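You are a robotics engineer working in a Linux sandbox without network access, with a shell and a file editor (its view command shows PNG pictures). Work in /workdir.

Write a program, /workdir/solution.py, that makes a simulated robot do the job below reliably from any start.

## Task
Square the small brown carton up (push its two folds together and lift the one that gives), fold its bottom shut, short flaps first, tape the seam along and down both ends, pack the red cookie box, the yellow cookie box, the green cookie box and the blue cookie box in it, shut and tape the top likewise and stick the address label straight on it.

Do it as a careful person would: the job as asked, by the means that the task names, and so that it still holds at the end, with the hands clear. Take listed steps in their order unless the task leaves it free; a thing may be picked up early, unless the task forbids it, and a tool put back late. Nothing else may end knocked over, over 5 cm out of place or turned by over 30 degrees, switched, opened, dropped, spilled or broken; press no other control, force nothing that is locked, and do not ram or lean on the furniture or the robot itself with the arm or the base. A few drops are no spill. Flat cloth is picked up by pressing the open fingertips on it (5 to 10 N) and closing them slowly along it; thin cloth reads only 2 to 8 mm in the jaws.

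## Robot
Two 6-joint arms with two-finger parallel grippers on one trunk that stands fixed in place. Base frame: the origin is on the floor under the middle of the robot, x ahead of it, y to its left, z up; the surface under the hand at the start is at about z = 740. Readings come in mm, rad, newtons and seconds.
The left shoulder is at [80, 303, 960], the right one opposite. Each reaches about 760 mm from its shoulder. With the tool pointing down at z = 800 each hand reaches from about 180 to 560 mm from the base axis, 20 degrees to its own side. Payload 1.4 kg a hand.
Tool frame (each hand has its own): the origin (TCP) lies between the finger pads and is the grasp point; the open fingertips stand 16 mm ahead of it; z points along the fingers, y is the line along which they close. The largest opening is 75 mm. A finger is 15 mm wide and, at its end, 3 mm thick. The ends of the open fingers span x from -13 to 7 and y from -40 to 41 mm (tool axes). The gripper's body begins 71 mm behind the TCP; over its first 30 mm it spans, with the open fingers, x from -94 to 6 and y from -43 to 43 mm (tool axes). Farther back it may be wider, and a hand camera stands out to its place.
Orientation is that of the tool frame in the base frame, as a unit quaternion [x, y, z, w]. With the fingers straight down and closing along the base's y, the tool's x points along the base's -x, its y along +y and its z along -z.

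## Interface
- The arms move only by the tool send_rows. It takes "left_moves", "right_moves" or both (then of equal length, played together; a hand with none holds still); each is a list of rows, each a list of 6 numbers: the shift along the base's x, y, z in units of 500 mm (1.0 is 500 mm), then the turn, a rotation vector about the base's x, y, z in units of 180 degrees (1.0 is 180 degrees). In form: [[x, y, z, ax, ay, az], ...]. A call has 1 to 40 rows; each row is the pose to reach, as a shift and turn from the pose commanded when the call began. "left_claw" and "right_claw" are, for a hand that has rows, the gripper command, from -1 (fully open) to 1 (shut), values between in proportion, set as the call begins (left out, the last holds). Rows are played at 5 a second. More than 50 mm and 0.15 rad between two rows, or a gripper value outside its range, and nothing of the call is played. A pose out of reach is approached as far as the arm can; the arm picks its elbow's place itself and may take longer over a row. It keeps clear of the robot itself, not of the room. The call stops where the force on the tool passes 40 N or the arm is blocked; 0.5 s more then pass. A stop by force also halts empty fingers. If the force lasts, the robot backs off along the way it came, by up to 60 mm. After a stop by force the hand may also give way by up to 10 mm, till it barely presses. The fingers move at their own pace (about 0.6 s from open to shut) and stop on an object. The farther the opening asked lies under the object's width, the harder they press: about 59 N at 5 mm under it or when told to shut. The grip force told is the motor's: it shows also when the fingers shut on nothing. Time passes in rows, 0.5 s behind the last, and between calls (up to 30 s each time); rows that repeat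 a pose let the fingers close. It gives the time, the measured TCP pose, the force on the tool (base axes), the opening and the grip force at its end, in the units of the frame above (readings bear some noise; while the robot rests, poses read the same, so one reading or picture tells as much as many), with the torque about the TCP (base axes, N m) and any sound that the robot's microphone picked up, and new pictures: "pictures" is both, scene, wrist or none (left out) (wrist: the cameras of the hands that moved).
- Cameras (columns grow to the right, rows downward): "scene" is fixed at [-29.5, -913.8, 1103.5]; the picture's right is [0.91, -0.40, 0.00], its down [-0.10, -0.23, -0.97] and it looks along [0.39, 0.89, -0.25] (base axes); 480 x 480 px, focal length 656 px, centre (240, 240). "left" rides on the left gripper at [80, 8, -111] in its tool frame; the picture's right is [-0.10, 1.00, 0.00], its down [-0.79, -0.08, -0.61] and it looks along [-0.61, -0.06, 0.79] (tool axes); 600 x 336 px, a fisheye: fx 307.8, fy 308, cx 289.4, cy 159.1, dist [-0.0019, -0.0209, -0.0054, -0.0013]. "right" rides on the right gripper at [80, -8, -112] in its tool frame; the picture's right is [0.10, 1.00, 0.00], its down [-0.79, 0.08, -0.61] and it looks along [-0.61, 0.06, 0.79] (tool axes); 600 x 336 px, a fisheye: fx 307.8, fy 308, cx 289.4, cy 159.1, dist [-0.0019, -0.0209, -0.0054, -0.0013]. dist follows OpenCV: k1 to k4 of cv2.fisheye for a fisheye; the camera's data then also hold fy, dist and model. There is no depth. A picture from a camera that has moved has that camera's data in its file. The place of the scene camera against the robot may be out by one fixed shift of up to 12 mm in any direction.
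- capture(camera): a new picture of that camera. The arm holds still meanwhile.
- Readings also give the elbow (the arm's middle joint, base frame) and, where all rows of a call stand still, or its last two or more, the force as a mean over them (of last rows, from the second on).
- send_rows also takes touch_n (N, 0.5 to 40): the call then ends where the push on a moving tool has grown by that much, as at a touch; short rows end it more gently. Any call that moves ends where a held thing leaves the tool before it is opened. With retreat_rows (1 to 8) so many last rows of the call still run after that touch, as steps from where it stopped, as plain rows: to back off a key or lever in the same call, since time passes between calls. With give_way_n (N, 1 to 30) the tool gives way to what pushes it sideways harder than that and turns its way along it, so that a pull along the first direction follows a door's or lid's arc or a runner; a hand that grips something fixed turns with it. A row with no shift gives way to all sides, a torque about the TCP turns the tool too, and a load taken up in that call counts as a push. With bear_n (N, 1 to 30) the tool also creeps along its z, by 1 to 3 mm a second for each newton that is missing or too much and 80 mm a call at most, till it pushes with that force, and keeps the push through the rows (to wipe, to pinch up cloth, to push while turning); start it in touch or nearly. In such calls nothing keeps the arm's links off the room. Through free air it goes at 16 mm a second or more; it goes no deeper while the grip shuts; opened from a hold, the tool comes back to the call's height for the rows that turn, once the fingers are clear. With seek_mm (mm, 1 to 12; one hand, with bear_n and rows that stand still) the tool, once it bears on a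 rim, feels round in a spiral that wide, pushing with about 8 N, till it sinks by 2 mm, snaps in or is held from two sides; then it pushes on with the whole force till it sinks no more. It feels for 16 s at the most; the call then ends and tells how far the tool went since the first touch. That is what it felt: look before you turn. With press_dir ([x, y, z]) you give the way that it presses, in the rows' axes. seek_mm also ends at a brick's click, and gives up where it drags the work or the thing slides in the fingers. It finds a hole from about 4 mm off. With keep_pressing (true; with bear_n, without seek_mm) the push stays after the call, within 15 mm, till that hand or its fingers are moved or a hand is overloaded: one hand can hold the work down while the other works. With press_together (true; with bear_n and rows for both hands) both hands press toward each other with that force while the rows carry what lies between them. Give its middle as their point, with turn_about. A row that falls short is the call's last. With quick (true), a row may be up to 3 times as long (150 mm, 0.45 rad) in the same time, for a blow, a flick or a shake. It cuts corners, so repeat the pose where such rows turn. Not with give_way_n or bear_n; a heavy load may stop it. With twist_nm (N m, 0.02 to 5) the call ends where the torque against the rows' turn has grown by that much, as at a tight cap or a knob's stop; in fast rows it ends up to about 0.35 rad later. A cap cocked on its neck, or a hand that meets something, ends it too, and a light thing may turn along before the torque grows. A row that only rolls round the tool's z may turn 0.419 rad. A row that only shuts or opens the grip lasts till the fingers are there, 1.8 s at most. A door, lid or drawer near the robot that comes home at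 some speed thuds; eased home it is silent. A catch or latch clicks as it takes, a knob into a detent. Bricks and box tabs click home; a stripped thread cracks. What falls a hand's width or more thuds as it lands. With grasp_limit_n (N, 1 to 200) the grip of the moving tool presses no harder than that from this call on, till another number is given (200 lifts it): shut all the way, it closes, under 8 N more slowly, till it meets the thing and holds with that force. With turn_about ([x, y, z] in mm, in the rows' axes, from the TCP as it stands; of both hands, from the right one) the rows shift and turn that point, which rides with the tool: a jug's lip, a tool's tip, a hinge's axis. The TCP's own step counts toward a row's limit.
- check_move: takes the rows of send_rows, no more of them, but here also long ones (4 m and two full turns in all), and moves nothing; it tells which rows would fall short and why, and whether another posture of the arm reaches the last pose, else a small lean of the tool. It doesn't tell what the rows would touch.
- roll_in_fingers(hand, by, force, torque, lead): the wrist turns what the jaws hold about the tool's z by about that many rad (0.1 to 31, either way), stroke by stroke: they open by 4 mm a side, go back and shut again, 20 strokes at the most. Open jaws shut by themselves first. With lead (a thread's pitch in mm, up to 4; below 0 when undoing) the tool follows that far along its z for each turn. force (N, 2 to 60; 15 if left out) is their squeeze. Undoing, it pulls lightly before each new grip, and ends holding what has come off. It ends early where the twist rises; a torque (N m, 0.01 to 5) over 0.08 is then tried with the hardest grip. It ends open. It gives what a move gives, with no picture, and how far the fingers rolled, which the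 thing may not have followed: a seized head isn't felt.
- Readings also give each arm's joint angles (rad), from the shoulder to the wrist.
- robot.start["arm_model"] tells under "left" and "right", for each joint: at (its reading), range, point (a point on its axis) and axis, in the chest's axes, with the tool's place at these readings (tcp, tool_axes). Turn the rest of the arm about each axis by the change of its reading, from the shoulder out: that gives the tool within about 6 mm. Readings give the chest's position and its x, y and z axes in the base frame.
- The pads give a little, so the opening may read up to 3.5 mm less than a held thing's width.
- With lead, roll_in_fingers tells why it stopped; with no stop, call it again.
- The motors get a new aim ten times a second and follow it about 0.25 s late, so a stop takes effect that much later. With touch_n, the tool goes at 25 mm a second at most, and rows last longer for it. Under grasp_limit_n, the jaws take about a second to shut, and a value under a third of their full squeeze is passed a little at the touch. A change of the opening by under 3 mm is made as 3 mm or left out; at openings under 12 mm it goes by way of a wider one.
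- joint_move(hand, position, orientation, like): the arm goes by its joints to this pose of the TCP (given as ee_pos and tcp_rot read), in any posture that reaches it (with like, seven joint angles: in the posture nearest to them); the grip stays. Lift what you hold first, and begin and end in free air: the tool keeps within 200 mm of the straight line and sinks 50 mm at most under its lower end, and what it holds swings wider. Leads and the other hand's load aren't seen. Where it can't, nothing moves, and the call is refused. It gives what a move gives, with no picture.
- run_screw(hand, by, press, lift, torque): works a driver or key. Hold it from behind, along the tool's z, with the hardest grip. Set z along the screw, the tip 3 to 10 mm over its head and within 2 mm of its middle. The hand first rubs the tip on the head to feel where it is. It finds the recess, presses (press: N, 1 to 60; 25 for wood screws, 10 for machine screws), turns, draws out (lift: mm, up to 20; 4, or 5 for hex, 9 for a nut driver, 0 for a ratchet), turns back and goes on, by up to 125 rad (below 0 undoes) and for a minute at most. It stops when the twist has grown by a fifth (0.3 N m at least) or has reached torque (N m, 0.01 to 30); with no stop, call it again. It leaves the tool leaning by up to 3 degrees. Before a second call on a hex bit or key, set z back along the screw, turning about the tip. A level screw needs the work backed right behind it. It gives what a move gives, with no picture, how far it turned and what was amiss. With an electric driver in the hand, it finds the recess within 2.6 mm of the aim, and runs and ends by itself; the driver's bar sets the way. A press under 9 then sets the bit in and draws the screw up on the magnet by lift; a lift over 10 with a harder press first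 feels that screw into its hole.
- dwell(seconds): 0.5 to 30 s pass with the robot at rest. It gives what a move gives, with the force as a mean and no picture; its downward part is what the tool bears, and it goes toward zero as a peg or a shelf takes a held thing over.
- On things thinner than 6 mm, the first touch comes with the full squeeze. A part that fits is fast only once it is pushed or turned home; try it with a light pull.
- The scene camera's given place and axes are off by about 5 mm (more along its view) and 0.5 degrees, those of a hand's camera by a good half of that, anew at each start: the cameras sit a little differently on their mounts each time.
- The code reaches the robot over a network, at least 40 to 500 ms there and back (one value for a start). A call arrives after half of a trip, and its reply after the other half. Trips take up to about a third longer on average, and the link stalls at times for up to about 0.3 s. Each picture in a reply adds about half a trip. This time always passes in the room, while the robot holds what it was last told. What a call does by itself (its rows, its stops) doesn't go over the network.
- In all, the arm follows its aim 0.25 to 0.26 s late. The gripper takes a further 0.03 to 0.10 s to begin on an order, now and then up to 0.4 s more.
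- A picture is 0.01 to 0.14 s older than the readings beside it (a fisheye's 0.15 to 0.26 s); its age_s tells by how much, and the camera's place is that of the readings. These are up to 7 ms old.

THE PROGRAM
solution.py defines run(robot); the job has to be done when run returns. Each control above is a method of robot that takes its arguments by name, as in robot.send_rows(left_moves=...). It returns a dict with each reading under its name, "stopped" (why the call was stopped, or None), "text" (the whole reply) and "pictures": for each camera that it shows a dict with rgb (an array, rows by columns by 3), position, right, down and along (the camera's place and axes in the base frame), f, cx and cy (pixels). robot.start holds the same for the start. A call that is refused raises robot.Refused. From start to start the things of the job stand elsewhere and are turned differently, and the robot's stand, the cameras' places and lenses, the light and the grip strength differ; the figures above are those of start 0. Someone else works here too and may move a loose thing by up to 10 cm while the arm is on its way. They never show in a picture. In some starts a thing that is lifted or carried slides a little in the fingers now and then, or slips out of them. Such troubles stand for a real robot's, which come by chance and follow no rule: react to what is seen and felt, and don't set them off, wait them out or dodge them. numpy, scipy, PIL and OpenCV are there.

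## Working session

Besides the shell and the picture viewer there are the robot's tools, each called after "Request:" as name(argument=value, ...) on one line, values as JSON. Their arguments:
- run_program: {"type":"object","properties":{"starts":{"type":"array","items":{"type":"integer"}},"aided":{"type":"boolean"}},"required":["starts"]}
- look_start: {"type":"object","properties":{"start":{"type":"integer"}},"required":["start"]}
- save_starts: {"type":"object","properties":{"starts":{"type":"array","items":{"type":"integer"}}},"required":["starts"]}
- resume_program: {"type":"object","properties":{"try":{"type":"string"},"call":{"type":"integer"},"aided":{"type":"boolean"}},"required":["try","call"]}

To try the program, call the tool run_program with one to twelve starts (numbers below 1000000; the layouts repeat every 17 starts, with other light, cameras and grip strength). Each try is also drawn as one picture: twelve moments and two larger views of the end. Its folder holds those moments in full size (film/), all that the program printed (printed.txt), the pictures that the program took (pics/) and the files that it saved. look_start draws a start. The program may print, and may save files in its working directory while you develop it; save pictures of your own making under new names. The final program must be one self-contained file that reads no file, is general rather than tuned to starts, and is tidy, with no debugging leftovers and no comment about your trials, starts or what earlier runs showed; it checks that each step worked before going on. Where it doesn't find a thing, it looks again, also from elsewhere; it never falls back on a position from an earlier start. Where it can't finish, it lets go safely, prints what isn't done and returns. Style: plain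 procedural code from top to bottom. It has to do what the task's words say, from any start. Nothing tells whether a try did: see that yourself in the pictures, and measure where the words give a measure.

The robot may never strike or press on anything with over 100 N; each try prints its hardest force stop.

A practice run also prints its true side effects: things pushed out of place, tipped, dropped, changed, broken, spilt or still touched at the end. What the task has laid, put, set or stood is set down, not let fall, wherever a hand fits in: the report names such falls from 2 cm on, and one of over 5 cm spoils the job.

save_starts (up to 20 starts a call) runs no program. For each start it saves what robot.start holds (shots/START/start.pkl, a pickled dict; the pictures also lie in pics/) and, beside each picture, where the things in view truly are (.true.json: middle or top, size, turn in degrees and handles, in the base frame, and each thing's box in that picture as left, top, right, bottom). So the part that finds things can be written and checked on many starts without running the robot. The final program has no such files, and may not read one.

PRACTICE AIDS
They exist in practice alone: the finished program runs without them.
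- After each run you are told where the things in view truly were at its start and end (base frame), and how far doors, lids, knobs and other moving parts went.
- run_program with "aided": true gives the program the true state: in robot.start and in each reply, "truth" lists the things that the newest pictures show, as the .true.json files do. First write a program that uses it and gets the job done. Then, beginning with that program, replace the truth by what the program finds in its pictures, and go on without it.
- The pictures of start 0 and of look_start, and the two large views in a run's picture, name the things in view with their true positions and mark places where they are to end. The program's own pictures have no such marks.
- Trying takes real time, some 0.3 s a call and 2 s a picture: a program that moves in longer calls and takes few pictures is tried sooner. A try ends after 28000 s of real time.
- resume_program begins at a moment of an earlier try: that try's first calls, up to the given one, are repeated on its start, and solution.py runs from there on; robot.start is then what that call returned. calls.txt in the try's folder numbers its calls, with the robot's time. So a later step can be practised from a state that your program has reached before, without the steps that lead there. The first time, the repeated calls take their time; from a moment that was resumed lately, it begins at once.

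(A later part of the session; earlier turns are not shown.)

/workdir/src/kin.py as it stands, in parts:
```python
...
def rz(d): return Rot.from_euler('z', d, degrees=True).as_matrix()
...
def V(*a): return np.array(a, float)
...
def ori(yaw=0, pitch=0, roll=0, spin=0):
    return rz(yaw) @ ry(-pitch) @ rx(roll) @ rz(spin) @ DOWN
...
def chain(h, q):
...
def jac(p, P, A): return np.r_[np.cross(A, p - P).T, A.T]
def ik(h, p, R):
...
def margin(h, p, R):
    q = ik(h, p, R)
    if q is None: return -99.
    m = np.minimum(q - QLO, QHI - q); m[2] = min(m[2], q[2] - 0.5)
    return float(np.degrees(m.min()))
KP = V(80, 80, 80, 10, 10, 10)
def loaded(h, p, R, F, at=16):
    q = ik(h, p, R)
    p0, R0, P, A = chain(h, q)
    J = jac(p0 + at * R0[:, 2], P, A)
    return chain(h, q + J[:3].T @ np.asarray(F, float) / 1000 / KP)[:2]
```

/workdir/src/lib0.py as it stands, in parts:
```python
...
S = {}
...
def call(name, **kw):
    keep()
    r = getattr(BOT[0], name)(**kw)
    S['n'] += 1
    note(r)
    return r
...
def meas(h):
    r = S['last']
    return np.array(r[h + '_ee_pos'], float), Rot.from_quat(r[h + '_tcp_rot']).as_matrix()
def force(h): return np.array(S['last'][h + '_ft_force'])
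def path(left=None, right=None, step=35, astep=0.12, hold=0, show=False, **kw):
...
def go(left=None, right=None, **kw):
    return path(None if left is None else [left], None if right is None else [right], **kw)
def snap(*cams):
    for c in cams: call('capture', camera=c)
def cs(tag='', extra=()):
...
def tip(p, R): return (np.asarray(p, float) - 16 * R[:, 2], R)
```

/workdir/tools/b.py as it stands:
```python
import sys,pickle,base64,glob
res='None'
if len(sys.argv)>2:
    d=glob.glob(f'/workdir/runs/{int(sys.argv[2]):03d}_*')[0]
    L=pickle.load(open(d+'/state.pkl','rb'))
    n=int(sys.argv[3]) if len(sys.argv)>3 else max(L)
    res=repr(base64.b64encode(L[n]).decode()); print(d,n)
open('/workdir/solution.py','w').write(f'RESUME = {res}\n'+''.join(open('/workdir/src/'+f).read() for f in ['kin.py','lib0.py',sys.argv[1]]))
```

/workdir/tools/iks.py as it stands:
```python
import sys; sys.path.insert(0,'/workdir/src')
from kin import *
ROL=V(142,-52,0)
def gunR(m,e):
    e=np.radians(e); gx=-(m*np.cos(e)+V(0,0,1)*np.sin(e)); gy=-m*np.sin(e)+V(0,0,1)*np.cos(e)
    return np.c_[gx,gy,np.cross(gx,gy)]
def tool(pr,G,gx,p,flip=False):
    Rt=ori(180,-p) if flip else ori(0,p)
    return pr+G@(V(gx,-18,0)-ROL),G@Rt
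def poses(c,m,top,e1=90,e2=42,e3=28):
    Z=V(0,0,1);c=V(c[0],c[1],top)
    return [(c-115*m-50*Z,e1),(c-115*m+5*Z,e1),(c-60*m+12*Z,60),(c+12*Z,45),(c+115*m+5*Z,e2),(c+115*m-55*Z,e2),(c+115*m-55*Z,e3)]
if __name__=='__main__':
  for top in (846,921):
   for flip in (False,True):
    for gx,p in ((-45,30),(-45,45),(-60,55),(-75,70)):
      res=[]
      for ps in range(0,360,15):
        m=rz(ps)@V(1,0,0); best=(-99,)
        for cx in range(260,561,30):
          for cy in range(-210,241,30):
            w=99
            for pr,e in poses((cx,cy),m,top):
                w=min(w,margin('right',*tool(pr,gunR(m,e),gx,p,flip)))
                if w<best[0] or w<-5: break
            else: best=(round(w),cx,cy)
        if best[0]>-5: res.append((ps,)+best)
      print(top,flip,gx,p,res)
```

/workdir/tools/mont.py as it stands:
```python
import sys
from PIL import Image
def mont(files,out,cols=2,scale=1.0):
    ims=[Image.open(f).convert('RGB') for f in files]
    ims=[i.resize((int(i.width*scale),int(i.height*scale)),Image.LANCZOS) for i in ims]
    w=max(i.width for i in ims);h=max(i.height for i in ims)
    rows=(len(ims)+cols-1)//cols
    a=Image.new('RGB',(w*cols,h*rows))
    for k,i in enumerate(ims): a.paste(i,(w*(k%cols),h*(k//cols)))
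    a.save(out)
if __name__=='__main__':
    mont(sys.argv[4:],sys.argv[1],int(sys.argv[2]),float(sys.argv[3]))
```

```bash
cd /workdir && cat > /tmp/s.py <<'E'
import sys; sys.path.insert(0,'/workdir/tools')
from iks import *
for top in (846,921):
    for gx,p in ((-45,-15),(-45,0),(-45,15),(-45,30),(-45,45),(-80,15),(-80,30)):
      res=[]
      for ps in range(120,271,10):
        m=rz(ps)@V(1,0,0); best=(-99,)
        for cx in range(230,561,30):
          for cy in range(-300,241,30):
            w=99
            for pr,e in poses((cx,cy),m,top,75,42,30):
                w=min(w,margin('right',*tool(pr,gunR(m,e),gx,p)))
                if w<best[0] or w<-5: break
            else: best=(round(w),cx,cy)
        if best[0]>-5: res.append((ps,)+best)
      print(top,gx,p,res)
for ps,c,p in ((180,(290,-90),30),(180,(320,0),15)):
  m=rz(ps)@V(1,0,0)
  for pr,e in poses(c,m,846,75,42,30):
    t=tool(pr,gunR(m,e),-45,p); q=ik('right',*t); print(e,t[0],None if q is None else np.degrees(q))
E
time python3 /tmp/s.py
```

```text
846 -45 -15 []
846 -45 0 []
846 -45 15 [(140, 1, 290, -270), (150, -3, 380, -300), (160, 9, 440, -300), (170, 8, 440, -240), (180, 5, 410, -180), (190, 5, 380, -120), (200, 9, 350, -60), (210, 8, 320, 0), (220, 7, 260, 30)]
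846 -45 30 [(140, -3, 320, -270), (150, 2, 320, -240), (160, 1, 410, -300), (170, 8, 440, -270), (180, 5, 410, -180), (190, 6, 410, -120), (200, 5, 380, -60), (210, 10, 320, -30), (220, 6, 290, 30), (230, 6, 230, 60)]
846 -45 45 [(150, -4, 560, -270), (160, -1, 410, -300), (170, 5, 440, -300), (180, 5, 440, -210), (190, 6, 410, -150), (200, 6, 380, -90), (210, 5, 350, -30), (220, 8, 290, 0), (230, 6, 230, 30)]
846 -80 15 [(140, -1, 230, -210), (160, 7, 470, -300), (170, 2, 410, -210), (180, 3, 410, -150), (190, 6, 410, -90), (200, 6, 380, -30), (210, 5, 290, 0), (220, 4, 260, 60)]
846 -80 30 [(150, -4, 320, -240), (160, 2, 440, -300), (170, 4, 440, -240), (180, 6, 440, -180), (190, 6, 410, -120), (200, 5, 380, -60), (210, 3, 320, 0), (220, 4, 260, 30), (230, -2, 230, 60)]
921 -45 -15 []
921 -45 0 []
921 -45 15 [(150, -1, 530, -300), (160, 3, 440, -270), (170, 7, 410, -210), (180, 5, 410, -150), (190, 6, 350, -90), (200, 6, 350, -30), (210, 6, 290, 0), (220, 4, 230, 30)]
921 -45 30 [(150, -1, 530, -270), (160, 1, 440, -300), (170, 5, 410, -210), (180, 7, 410, -150), (190, 9, 350, -90), (200, 4, 350, -30), (210, 8, 290, 0), (220, 9, 230, 30)]
921 -45 45 [(150, -2, 470, -300), (160, -2, 440, -300), (170, -3, 470, -150), (180, -4, 410, -90), (190, 0, 380, -30), (200, -3, 320, 30), (210, -3, 260, 60), (220, 3, 230, 30)]
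921 -80 15 [(150, -3, 530, -300), (160, 5, 440, -270), (170, 3, 440, -210), (180, -1, 410, -150), (190, 2, 380, -90), (200, 6, 320, -30), (210, 0, 290, 30), (220, 2, 230, 60)]
921 -80 30 [(150, 1, 500, -300), (160, 4, 440, -270), (170, 1, 470, -150), (180, 0, 440, -90), (190, -2, 380, 0), (200, -3, 350, -30), (210, -1, 260, 90), (220, -4, 230, 90)]
75 [389.4 -90.  985.4] [  7.9  10.5 123.   19.5  32.8 104.1]
75 [ 389.4  -90.  1040.4] [  7.9   5.6 115.   32.4  32.8 104.1]
60 [ 285.9  -90.  1036.9] [ 12.2 -23.5 144.2  14.7  37.5 107.5]
45 [ 181.8  -90.  1014.3] [ 26.1 -64.4 166.9  14.3  51.5 113.4]
42 [  58.8  -90.  1001.4] [128.3 -82.7 167.5  41.9 145.9 159.6]
42 [ 58.8 -90.  941.4] [128.3 -95.  180.6  41.1 145.9 159.6]
30 [ 30.1 -90.  913.9] [ 147.5  -34.8  181.4   11.4  164.4 -176.1]
75 [419.4  -0.  985.4] [ 19.6  25.7 121.  -23.8  27.4 134.7]
75 [ 419.4   -0.  1040.4] [ 19.6  18.3 116.4 -11.8  27.4 134.7]
60 [ 315.9    0.  1036.9] [ 26.6   0.3 142.4 -30.5  36.3 130.9]
45 [ 211.8    0.  1014.3] [ 40.2 -14.6 165.1 -47.   51.7 125.6]
42 [  88.8    0.  1001.4] [ 77.5 -37.6 179.2 -41.6  88.8 130.8]
42 [ 88.8   0.  941.4] [  77.5   29.9  185.6 -115.5   88.8  130.8]
30 [ 60.1   0.  913.9] [  90.2   65.   183.  -150.4  103.1  120.9]
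real	0m10.494s
user	0m10.602s
sys	0m0.060s
```

```bash
cd /workdir && cat >> src/lib0.py <<'E'
def jway(h, p, R, n=8, start=None):
    q0 = ik(h, *(start or S['cmd'][h])); q1 = ik(h, p, R)
    return [chain(h, q0 + (q1 - q0) * t)[:2] for t in np.linspace(0, 1, n + 1)[1:]]
def jgo(left=None, right=None, n=6, **kw):
    kw.setdefault('step', 45); kw.setdefault('astep', 0.145)
    return path(left and jway('left', *left, n), right and jway('right', *right, n), **kw)
def claw(h, v, n=1, **kw):
    r = call('send_rows', **{h + '_moves': [[0.] * 6] * n, h + '_claw': v}, **kw)
    print('#%d' % S['n'], h, 'claw', r[h + '_opening'], r[h + '_grasp_force']); return r
ROL = V(142, -52, 0)
def gunR(m, e):
    e = np.radians(e); gx = -(m * np.cos(e) + Z * np.sin(e)); gy = -m * np.sin(e) + Z * np.cos(e)
    return np.c_[gx, gy, np.cross(gx, gy)]
def guntool(pr, G, gx, p): return pr + G @ (V(gx, -18, 0) - ROL), G @ ori(0, p)
def gs(tag=''):
    t = S['now'].get('red tape gun'); print('#%d' % S['n'], tag, t and {k: v for k, v in t.items() if k not in ('name', 'box')})
E
cat > src/p1.py <<'E'
def main():
    jgo(right=(V(300,-260,900),ori(0,10)),hold=2,pictures='wrist'); gs()
    t=S['T']['red tape gun']; G=rz(t['yaw']); c=V(*t['centre'])
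    p=c+G@V(-48,-18,0); p[2]=769; R=G@ori(0,25)
    go(right=(p-70*R[:,2],R),hold=2,right_claw=-0.4,show=True)
    go(right=(p,R),step=15,hold=2,pictures='both',show=True)
    claw('right',1,3); gs()
    go(right=(p+Z*60,R),step=10,hold=3,pictures='both',show=True); gs()
    go(right=(p+Z*150,R),step=20,hold=3,pictures='both',show=True); gs()
    call('dwell',seconds=3); gs(); print(force('right'),S['last']['right_torque'])
    m=rz(200)@V(1,0,0)
    T=guntool(V(440,-30,850),gunR(m,50),-48,25); print(T[0],np.degrees(ik('right',*T)))
    jgo(right=T,hold=3,pictures='both',show=True,step=30,astep=0.1); gs()
E
python3 tools/b.py p1.py
```

```text
(no output)
```

Request:
run_program(starts=[0], aided=true)

```text
start 0: the program ran to its end; ended at 22 s after 8 calls; force stops 0; side effects: tape gun is still touched; picture: runs/014_start0/film.png
truly, at the start (base frame, mm): small brown carton middle [350.0, 84.0, 741.0], turned -99.0 degrees; red cookie box middle [305.0, 311.0, 759.0], turned -77.0 degrees; small brown carton inside top [306.0, 91.0, 818.0], turned -99.0 degrees; yellow cookie box middle [413.0, 425.0, 759.0], turned -144.0 degrees; green cookie box middle [437.0, 292.0, 759.0], turned -54.0 degrees; blue cookie box middle [534.0, 454.0, 759.0], turned 179.0 degrees; address label middle [371.0, -434.0, 815.0], turned -90.0 degrees; small brown carton back bottom flap middle [239.0, -50.0, 750.0], turned to 0.0 degrees (shut 90.0, open 0.0); small brown carton back wall middle [326.0, -64.0, 750.0], turned to 178.0 degrees (shut 90.0, open 0.0); small brown carton right wall middle [322.0, -89.0, 744.0], turned to 2.0 degrees (shut 90.0, open 0.0); small brown carton front bottom flap middle [263.0, 98.0, 741.0], turned to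 0.0 degrees (shut 90.0, open 0.0); small brown carton left bottom flap middle [271.0, 122.0, 748.0], turned to 0.0 degrees (shut 90.0, open 0.0); small brown carton left wall middle [354.0, 108.0, 748.0], turned to 2.0 degrees (shut 90.0, open 0.0); small brown carton back top flap middle [413.0, -78.0, 750.0], turned to 0.0 degrees (shut 90.0, open 0.0); small brown carton right top flap middle [405.0, -103.0, 744.0], turned to -0.0 degrees (shut 90.0, open 0.0); small brown carton front top flap middle [437.0, 70.0, 741.0], turned to 0.0 degrees (shut 90.0, open 0.0)
truly, at the end (base frame, mm): small brown carton middle [350.0, 84.0, 741.0], turned -99.0 degrees; red cookie box middle [305.0, 311.0, 759.0], turned -77.0 degrees; small brown carton inside top [306.0, 91.0, 818.0], turned -99.0 degrees; yellow cookie box middle [413.0, 425.0, 759.0], turned -144.0 degrees; green cookie box middle [437.0, 292.0, 759.0], turned -54.0 degrees; blue cookie box middle [534.0, 454.0, 759.0], turned 179.0 degrees; address label middle [371.0, -434.0, 815.0], turned -90.0 degrees; red tape gun middle [380.0, -40.0, 972.0], turned 17.0 degrees; small brown carton back wall middle [326.0, -64.0, 750.0], turned to 178.0 degrees (shut 90.0, open 0.0); small brown carton right wall middle [322.0, -89.0, 744.0], turned to 2.0 degrees (shut 90.0, open 0.0); small brown carton back top flap middle [413.0, -78.0, 750.0], turned to 0.0 degrees (shut 90.0, open 0.0); small brown carton right top flap middle [405.0, -103.0, 744.0], turned to -0.0 degrees (shut 90.0, open 0.0); small brown carton back bottom flap middle [239.0, -50.0, 750.0], turned to 0.0 degrees (shut 90.0, open 0.0); small brown carton left wall middle [354.0, 108.0, 748.0], turned to 2.0 degrees (shut 90.0, open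 0.0); small brown carton front top flap middle [437.0, 70.0, 741.0], turned to 0.0 degrees (shut 90.0, open 0.0); small brown carton front bottom flap middle [263.0, 98.0, 741.0], turned to 0.0 degrees (shut 90.0, open 0.0)
truly, parts that move: small brown carton back bottom flap turns from 90 (shut) to 0 (open) degrees: 0 at the start, 0 to 0 on the way, 0 at the end; small brown carton back wall turns from 90 (shut) to 0 (open) degrees: 178 at the start, 178 to 178 on the way, 178 at the end; small brown carton right wall turns from 90 (shut) to 0 (open) degrees: 2 at the start, 2 to 2 on the way, 2 at the end; small brown carton front bottom flap turns from 90 (shut) to 0 (open) degrees: 0 at the start, 0 to 0 on the way, 0 at the end; small brown carton left bottom flap turns from 90 (shut) to 0 (open) degrees: 0 at the start, 0 to 0 on the way, 0 at the end; small brown carton left wall turns from 90 (shut) to 0 (open) degrees: 2 at the start, 2 to 2 on the way, 2 at the end; small brown carton back top flap turns from 90 (shut) to 0 (open) degrees: 0 at the start, 0 to 0 on the way, 0 at the end; small brown carton right top flap turns from 90 (shut) to 0 (open) degrees: -0 at the start, -0 to -0 on the way, -0 at the end
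#1  {'centre': [444.0, -260.0, 769.0], 'size': [307.0, 125.0, 58.0], 'yaw': 20.0, 'tilt': 0, 'foot_top_z': [740.0, 798.0], 'handles': [[362.0, -308.0, 769.0]]}
#2 r at [ 380.3 -302.5  837.7] err [3.  0.9 5.3] [-0.2 -0.1 -0.2] F [-0.8  1.4  0.4] op 53.0
#3 r at [ 400.9 -294.1  769.7] err [-4.2 -0.8  0.7] [0.1 0.5 0.1] F [-2.2 -0.4  0.5] op 53.0
#4 right claw 21.8 58.7
#4  {'centre': [444.0, -260.0, 769.0], 'size': [307.0, 125.0, 58.0], 'yaw': 20.0, 'tilt': 1, 'foot_top_z': [740.0, 799.0], 'handles': [[362.0, -308.0, 769.0]]}
#5 r at [ 380.2 -295.8  811.4] err [-24.9  -2.5 -17.6] [-0.6  5.9 -0.3] F [ 0.  -0.3 -5.1] op 21.8
#5  {'centre': [422.0, -263.0, 804.0], 'size': [307.0, 125.0, 58.0], 'yaw': 20.0, 'tilt': 5, 'foot_top_z': [762.0, 846.0], 'handles': [[341.0, -311.0, 812.0]]}
#6 r at [ 383.7 -295.9  898.6] err [-21.4  -2.6 -20.4] [-0.8  6.2 -0.2] F [-0.3 -0.2 -5.1] op 21.8
#6  {'centre': [426.0, -263.0, 890.0], 'size': [307.0, 125.0, 58.0], 'yaw': 20.0, 'tilt': 5, 'foot_top_z': [847.0, 933.0], 'handles': [[344.0, -311.0, 898.0]]}
#7  {'centre': [426.0, -263.0, 890.0], 'size': [307.0, 125.0, 58.0], 'yaw': 20.0, 'tilt': 5, 'foot_top_z': [847.0, 933.0], 'handles': [[344.0, -311.0, 898.0]]}
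[-0.5 -0.3 -5.1] [-0.18, 0.27, 0.01]
[ 349.7  -62.9 1017.4] [ 12.2  12.9 116.5  26.2  20.8  73.1]
#8 r at [350.2 -66.4 998.2] err [  0.5  -3.5 -19.2] [-5.1  3.  -2. ] F [-0.4 -0.2 -3.4] op 21.8
#8  {'centre': [380.0, -40.0, 972.0], 'size': [307.0, 125.0, 58.0], 'yaw': 17.0, 'tilt': 88, 'foot_top_z': [815.0, 1130.0], 'handles': [[309.0, -63.0, 1031.0]]}
calls 8
```

```bash
cd /workdir && ls runs/014_start0/pics/*.png && python3 tools/mont.py view/a.png 3 1 runs/014_start0/pics/006_{scene,right}.png runs/014_start0/film/11*.png runs/014_start0/pics/008_{scene,right}.png runs/014_start0/pics/003_right.png
```

```text
runs/014_start0/pics/000_left.png
runs/014_start0/pics/000_right.png
runs/014_start0/pics/000_scene.png
runs/014_start0/pics/001_right.png
runs/014_start0/pics/003_right.png
runs/014_start0/pics/003_scene.png
runs/014_start0/pics/005_right.png
runs/014_start0/pics/005_scene.png
runs/014_start0/pics/006_right.png
runs/014_start0/pics/006_scene.png
runs/014_start0/pics/008_right.png
runs/014_start0/pics/008_scene.png
```

View /workdir/view/a.png

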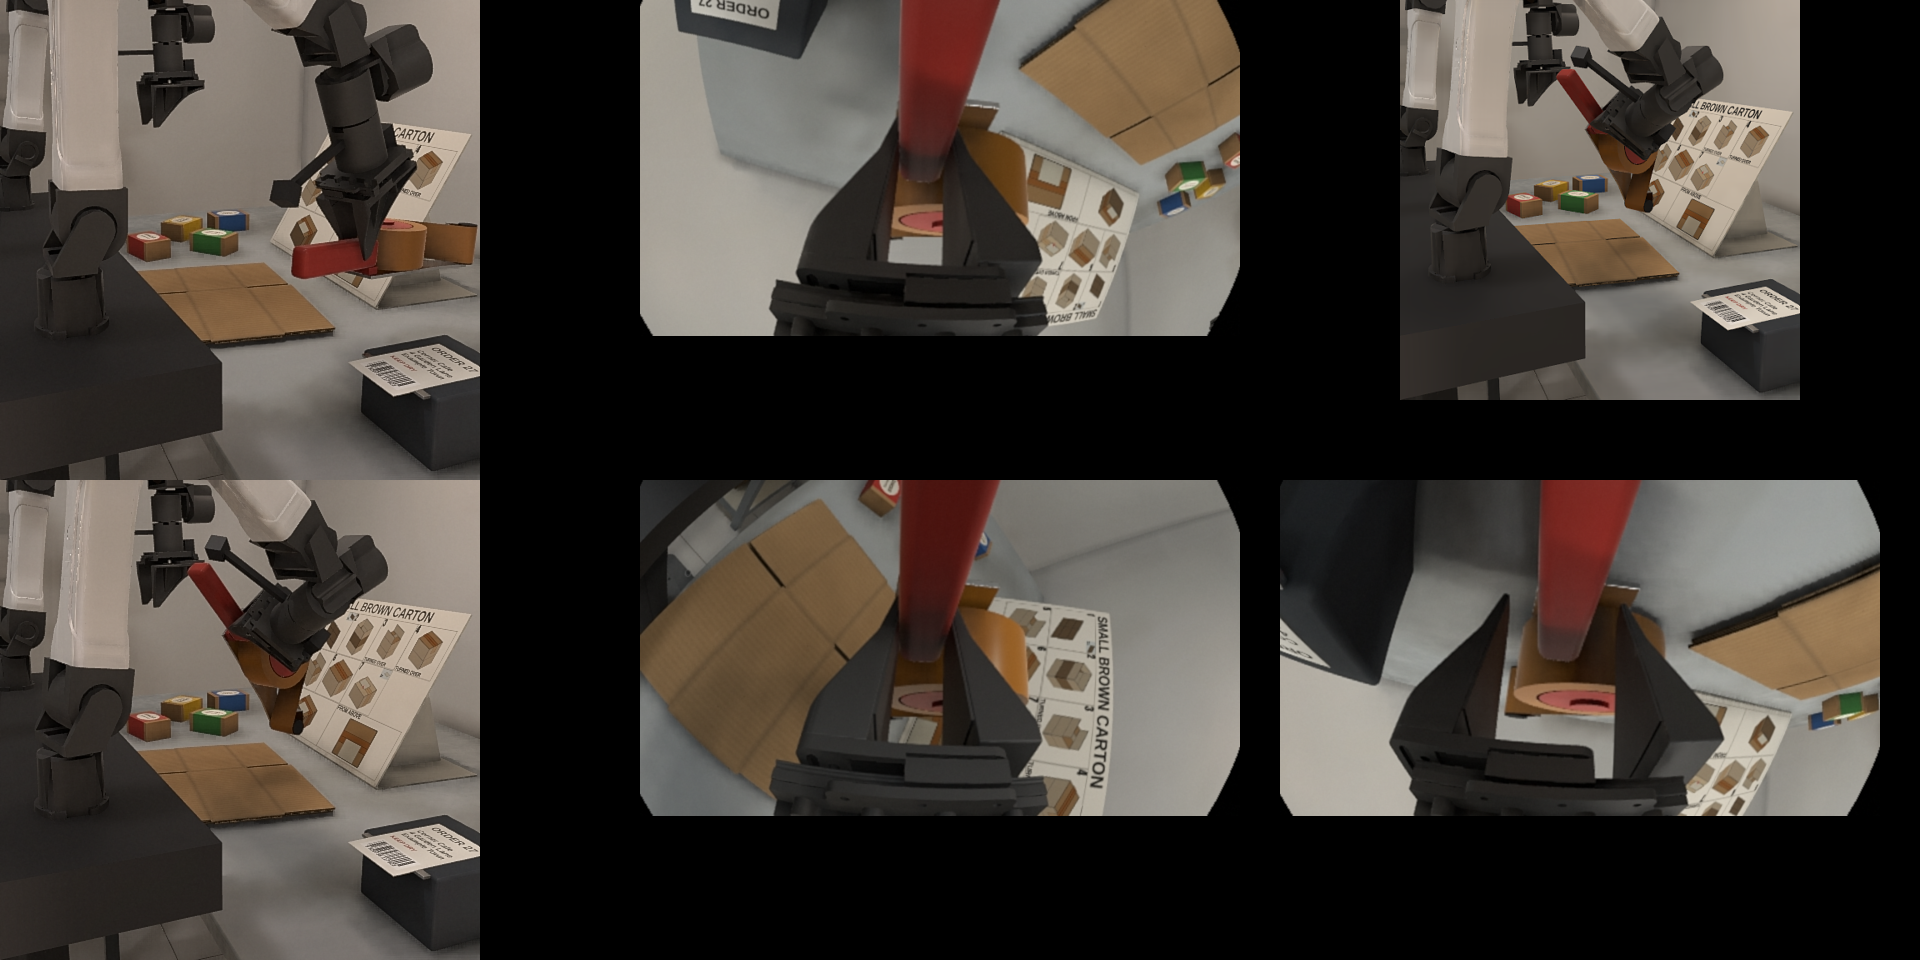

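```bash
cd /workdir && cat >> src/lib0.py <<'E'
def bearing(h, p, R, loads):
    q = ik(h, p, R)
    if q is None: print('!! no ik', h, p); return p, R
    p0, R0, P, A = chain(h, q)
    t = sum(jac(at, P, A)[:3].T @ np.asarray(F, float) for at, F in loads) / 1000
    return chain(h, q + t / KP)[:2]
def guncmd(pr, G, F=(0, 0, 0), gx=-48, p=25):
    return bearing('right', *guntool(pr, G, gx, p), [(pr + G @ (V(14, -3, 0) - ROL), V(0, 0, 5)), (pr, F)])
def gunmeas(gx=-48, p=25):
    P, R = meas('right'); G = R @ ori(0, p).T
    return P + G @ (ROL - V(gx, -18, 0)), G
def gp(tag=''):
    pr, G = gunmeas()
    print('#%d' % S['n'], tag, 'roller', pr, 'e %.1f lean %.1f psi %.1f' % (np.degrees(np.arctan2(-G[2, 0], G[2, 1])), np.degrees(np.arcsin(G[2, 2])), np.degrees(np.arctan2(-G[0, 2], G[1, 2])) % 360), 'F', force('right'))
E
cat > src/p1.py <<'E'
def main():
    RL=ori(-75,20)
    jgo(left=tip(V(380,140,800),RL),left_claw=1)
    go(left=loaded('left',*tip(V(380,140,748),RL),V(0,0,-12)),step=15,hold=1,show=True)
    m=rz(200)@V(1,0,0); G=gunR(m,55); p0=V(445,-10,762.5)
    go(right=guncmd(p0+Z*30,G),step=20,hold=2); gp(); snap('left')
    go(right=guncmd(p0,G,-6*Z),step=10,hold=2); gp(); snap('left')
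    for d in range(30,181,30):
        go(right=guncmd(p0+m*d,G,-6*Z),step=10,hold=2); gp(d)
    snap('left','scene'); cs(); gs()
E
python3 tools/b.py p1.py 14 8
```

```text
/workdir/runs/014_start0 8
```

Request:
resume_program(try="014_start0", call=8, aided=true)

```text
start 0: the program ran to its end; ended at 41 s after 14 calls; force stops 0; side effects: post carton left is still touched; tape gun is still touched; picture: runs/015_start0/film.png
truly, at the start (base frame, mm): small brown carton middle [350.0, 84.0, 741.0], turned -99.0 degrees; red cookie box middle [305.0, 311.0, 759.0], turned -77.0 degrees; small brown carton inside top [306.0, 91.0, 818.0], turned -99.0 degrees; yellow cookie box middle [413.0, 425.0, 759.0], turned -144.0 degrees; green cookie box middle [437.0, 292.0, 759.0], turned -54.0 degrees; blue cookie box middle [534.0, 454.0, 759.0], turned 179.0 degrees; address label middle [371.0, -434.0, 815.0], turned -90.0 degrees; small brown carton back bottom flap middle [239.0, -50.0, 750.0], turned to 0.0 degrees (shut 90.0, open 0.0); small brown carton back wall middle [326.0, -64.0, 750.0], turned to 178.0 degrees (shut 90.0, open 0.0); small brown carton right wall middle [322.0, -89.0, 744.0], turned to 2.0 degrees (shut 90.0, open 0.0); small brown carton front bottom flap middle [263.0, 98.0, 741.0], turned to 0.0 degrees (shut 90.0, open 0.0); small brown carton left bottom flap middle [271.0, 122.0, 748.0], turned to 0.0 degrees (shut 90.0, open 0.0); small brown carton left wall middle [354.0, 108.0, 748.0], turned to 2.0 degrees (shut 90.0, open 0.0); small brown carton back top flap middle [413.0, -78.0, 750.0], turned to 0.0 degrees (shut 90.0, open 0.0); small brown carton right top flap middle [405.0, -103.0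, 744.0], turned to -0.0 degrees (shut 90.0, open 0.0); small brown carton front top flap middle [437.0, 70.0, 741.0], turned to 0.0 degrees (shut 90.0, open 0.0)
truly, at the end (base frame, mm): small brown carton middle [350.0, 84.0, 741.0], turned -99.0 degrees; red cookie box middle [305.0, 311.0, 759.0], turned -77.0 degrees; yellow cookie box middle [413.0, 425.0, 759.0], turned -144.0 degrees; green cookie box middle [437.0, 292.0, 759.0], turned -54.0 degrees; blue cookie box middle [534.0, 454.0, 759.0], turned 179.0 degrees; address label middle [371.0, -434.0, 815.0], turned -90.0 degrees; small brown carton left wall middle [354.0, 108.0, 747.0], turned to 2.0 degrees (shut 90.0, open 0.0); red tape gun middle [229.0, -69.0, 904.0], turned 21.0 degrees; small brown carton left bottom flap middle [271.0, 122.0, 747.0], turned to 0.0 degrees (shut 90.0, open 0.0); small brown carton left top flap middle [438.0, 95.0, 747.0], turned to 0.0 degrees (shut 90.0, open 0.0); small brown carton front bottom flap middle [263.0, 98.0, 741.0], turned to 0.0 degrees (shut 90.0, open 0.0); small brown carton front top flap middle [437.0, 69.0, 742.0], turned to 0.0 degrees (shut 90.0, open 0.0); small brown carton back bottom flap middle [239.0, -50.0, 750.0], turned to 0.0 degrees (shut 90.0, open 0.0); small brown carton right bottom flap middle [238.0, -75.0, 744.0], turned to -0.0 degrees (shut 90.0, open 0.0); small brown carton back wall middle [326.0, -64.0, 750.0], turned to 178.0 degrees (shut 90.0, open 0.0); small brown carton right wall middle [322.0, -89.0, 744.0], turned to 2.0 degrees (shut 90.0, open 0.0)
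truly, parts that move: small brown carton back bottom flap turns from 90 (shut) to 0 (open) degrees: 0 at the start, 0 to 0 on the way, 0 at the end; small brown carton back wall turns from 90 (shut) to 0 (open) degrees: 178 at the start, 178 to 178 on the way, 178 at the end; small brown carton right wall turns from 90 (shut) to 0 (open) degrees: 2 at the start, 2 to 2 on the way, 2 at the end; small brown carton front bottom flap turns from 90 (shut) to 0 (open) degrees: 0 at the start, 0 to 0 on the way, 0 at the end; small brown carton left bottom flap turns from 90 (shut) to 0 (open) degrees: 0 at the start, 0 to 0 on the way, 0 at the end; small brown carton left wall turns from 90 (shut) to 0 (open) degrees: 2 at the start, 2 to 2 on the way, 2 at the end; small brown carton back top flap turns from 90 (shut) to 0 (open) degrees: 0 at the start, 0 to 0.5 on the way, 0.5 at the end; small brown carton right top flap turns from 90 (shut) to 0 (open) degrees: -0 at the start, -0 to -0 on the way, -0 at the end
#10 l at [360.1 157.5 761.2] err [ 9.9 -3.9 20.4] [-1.2 -1.9  0.3] F [-2.2  2.2 12.5] op 0.0
#11  roller [441.4 -14.5 793.4] e 55.6 lean 0.2 psi 199.6 F [-0.5 -1.3 -4.1]
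#13  roller [439.6 -21.8 752. ] e 57.9 lean 1.5 psi 198.4 F [ 0.5 -0.6  0.2]
#15 30 roller [419.6 -27.8 750.8] e 56.3 lean 1.6 psi 198.8 F [ 1.5  0.1 -0.4]
#16 60 roller [390.5 -36.6 751.8] e 56.4 lean 1.6 psi 199.0 F [ 0.8  0.1 -0.6]
#17 90 roller [360.7 -46.9 752.2] e 56.4 lean 1.6 psi 199.2 F [1.6 0.3 0.1]
#18 120 roller [333.8 -57.2 752.8] e 56.2 lean 1.7 psi 199.0 F [ 1.1  0.5 -0.8]
#19 150 roller [307.2 -67.5 753.7] e 56.0 lean 1.9 psi 199.3 F [ 1.7 -0.2 -0.2]
#20 180 roller [278.9 -77.8 754.7] e 55.7 lean 1.8 psi 199.4 F [ 1.2 -0.2 -0.6]
#22  c [350, 84, 741] y-99 t0 th=2 
#22  {'centre': [229.0, -69.0, 904.0], 'size': [307.0, 125.0, 58.0], 'yaw': 21.0, 'tilt': 90, 'foot_top_z': [747.0, 1061.0], 'handles': [[161.0, -96.0, 964.0]]}
calls 22
```

```bash
cd /workdir && python3 tools/mont.py view/a.png 2 1.3 runs/015_start0/pics/0{12,14,21}_left.png runs/015_start0/pics/022_scene.png
```

```text
Traceback (most recent call last):
  File "/workdir/tools/mont.py", line 12, in <module>
    mont(sys.argv[4:],sys.argv[1],int(sys.argv[2]),float(sys.argv[3]))
    ~~~~^^^^^^^^^^^^^^^^^^^^^^^^^^^^^^^^^^^^^^^^^^^^^^^^^^^^^^^^^^^^^^
  File "/workdir/tools/mont.py", line 4, in mont
    ims=[Image.open(f).convert('RGB') for f in files]
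         ~~~~~~~~~~^^^
FileNotFoundError: [Errno 2] No such file or directory: 'runs/015_start0/pics/012_left.png'
```

View /workdir/view/a.png

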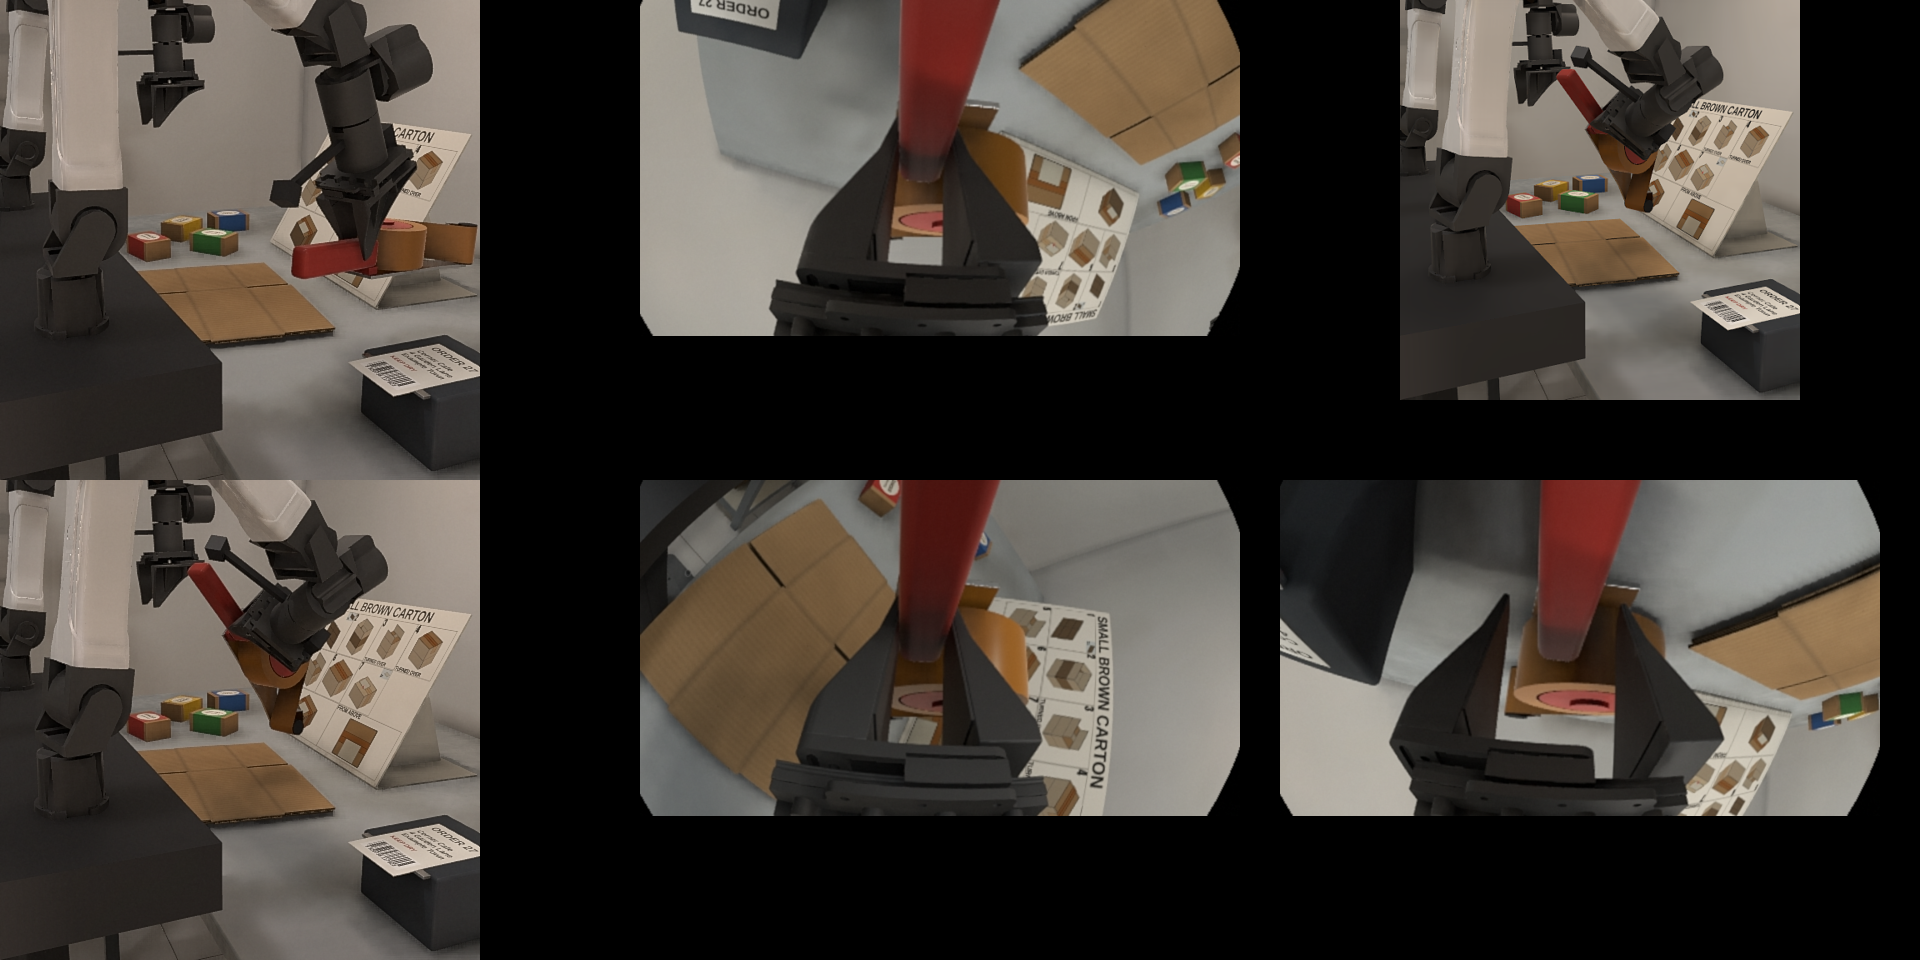

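```bash
cd /workdir && cat > tools/v.py <<'E'
import sys,glob,os
from PIL import Image,ImageDraw
import numpy as np
# v.py [-t TRY] [-c cols] [-s scale] [-g gamma] items: index into the run's pics (after 000), or fNN for film frames; none = all pics
a=sys.argv[1:]; o={'-t':None,'-c':'3','-s':'1','-g':'0.8'}
while a and a[0] in o: o[a[0]]=a[1]; a=a[2:]
d=sorted(glob.glob('/workdir/runs/'+('*' if o['-t'] is None else o['-t']+'*')))[-1]
P=[f for f in sorted(glob.glob(d+'/pics/*.png')) if '/000_' not in f]; F=sorted(glob.glob(d+'/film/*.png'))
fs=[F[int(x[1:])] if x[0]=='f' else glob.glob(d+'/pics/'+x+'*.png')[0] if '_' in x else P[int(x)] for x in a] or P
s=float(o['-s']); ims=[]
for f in fs:
    i=Image.open(f).convert('RGB'); i=i.resize((int(i.width*s),int(i.height*s)),Image.LANCZOS)
    i=Image.fromarray((255*(np.asarray(i)/255.)**float(o['-g'])).astype(np.uint8)); ImageDraw.Draw(i).text((3,3),os.path.basename(f),fill=(0,255,0)); ims.append(i)
c=int(o['-c']); rows=[ims[i:i+c] for i in range(0,len(ims),c)]
A=Image.new('RGB',(max(sum(i.width for i in r) for r in rows),sum(max(i.height for i in r) for r in rows))); y=0
for r in rows:
    x=0
    for i in r: A.paste(i,(x,y)); x+=i.width
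    y+=max(i.height for i in r)
A.save('/workdir/view/a.png'); print(d,[os.path.basename(f)[:-4] for f in P][:60],A.size)
E
python3 tools/v.py -c 2 -s 1.2
```

```text
/workdir/runs/015_start0 ['011_right', '011_scene', '016_left', '018_left', '027_left', '028_scene'] (1440, 1555)
```

View /workdir/view/a.png

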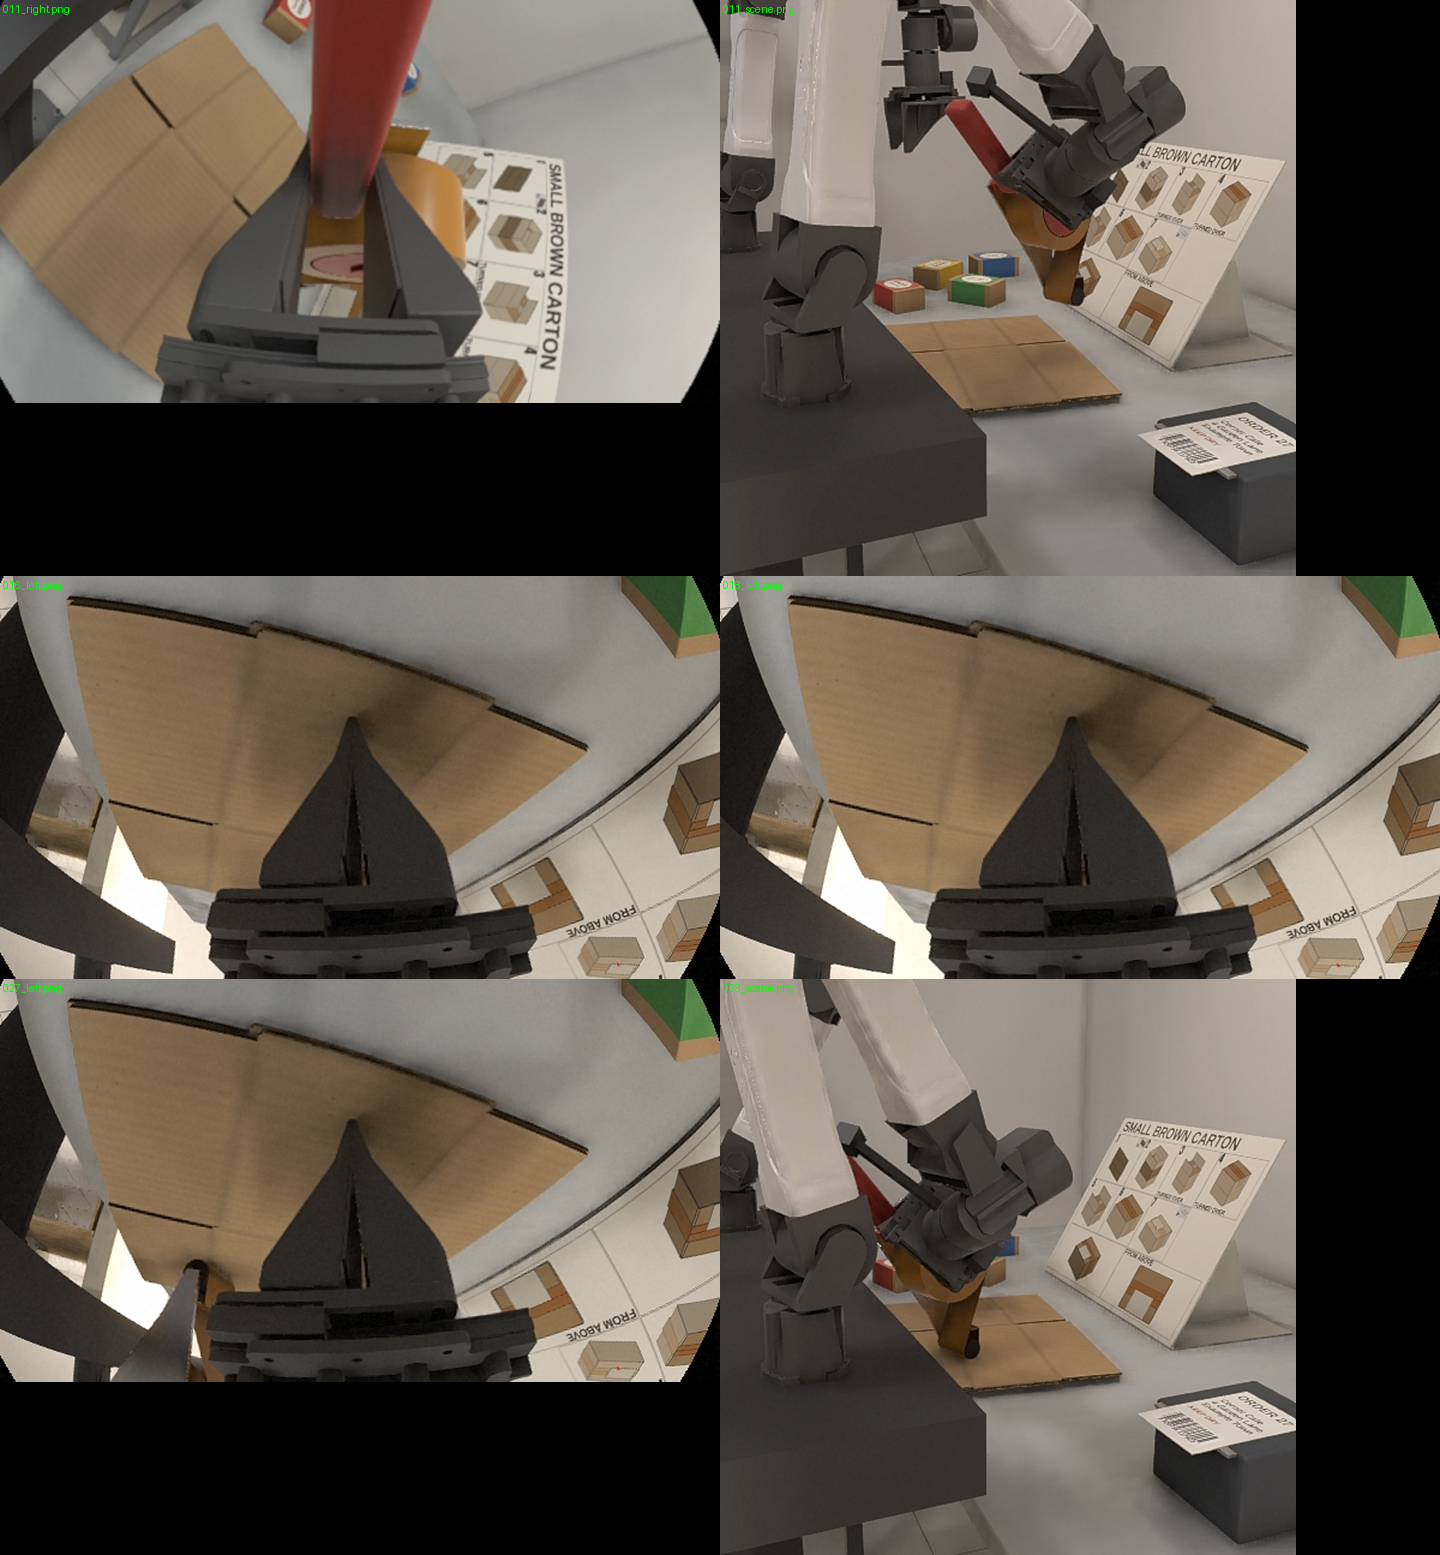

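```bash
cd /workdir && cat > tools/z.py <<'E'
import sys,glob
from PIL import Image
import numpy as np
# z.py [-t TRY] name cx cy half ... : zoomed crops side by side
a=sys.argv[1:]; t='*'
if a[0]=='-t': t=a[1]+'*'; a=a[2:]
d=sorted(glob.glob('/workdir/runs/'+t))[-1]; ims=[]
for i in range(0,len(a),4):
    f=(glob.glob(d+'/pics/'+a[i]+'*.png')+glob.glob(d+'/film/'+a[i]+'*.png'))[0]; x,y,h=map(int,a[i+1:i+4])
    im=Image.open(f).convert('RGB').crop((x-h,y-h,x+h,y+h)).resize((480,480),Image.BICUBIC)
    ims.append((255*(np.asarray(im)/255.)**0.65).astype(np.uint8))
Image.fromarray(np.hstack(ims)).save('/workdir/view/a.png')
E
python3 tools/z.py 028_scene 205 290 60 027_left 165 260 50
```

```text
(no output)
```

View /workdir/view/a.png

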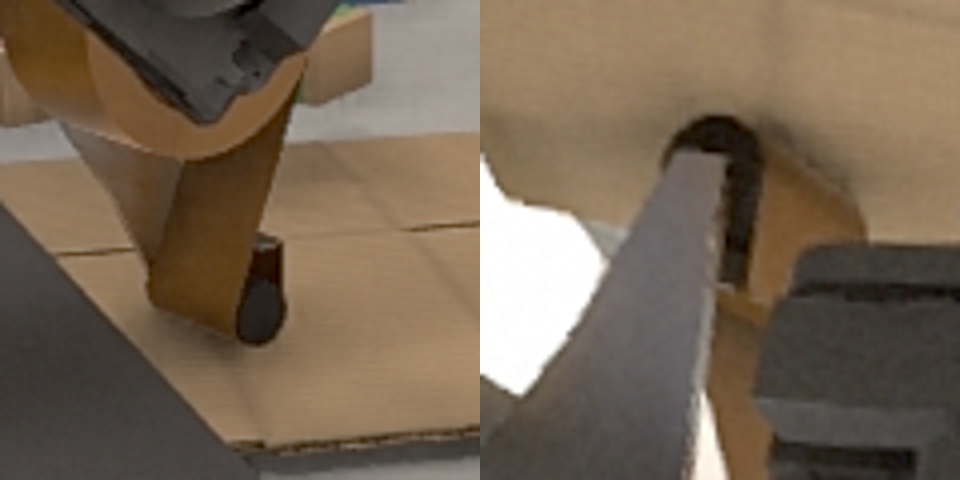

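```bash
cd /workdir && cat > src/p1.py <<'E'
def main():
    m=rz(200)@V(1,0,0)
    pr,G=gunmeas()
    go(right=guncmd(pr+Z*30,gunR(m,55)),step=20)
    for e,F in ((50,14),):
        G=gunR(m,e); p0=V(440,-20,753)
        go(right=guncmd(p0+Z*30,G),step=30,hold=1)
        go(right=guncmd(p0,G,-F*Z),step=10,hold=5); gp(); snap('scene')
        for d in (10,20,40,80,130):
            go(right=guncmd(p0+m*d,G,-F*Z),step=5,hold=1); gp(d)
        snap('scene'); gs(); print(S['last']['text'][-300:])
E
python3 tools/b.py p1.py 15 22
```

```text
/workdir/runs/015_start0 22
```

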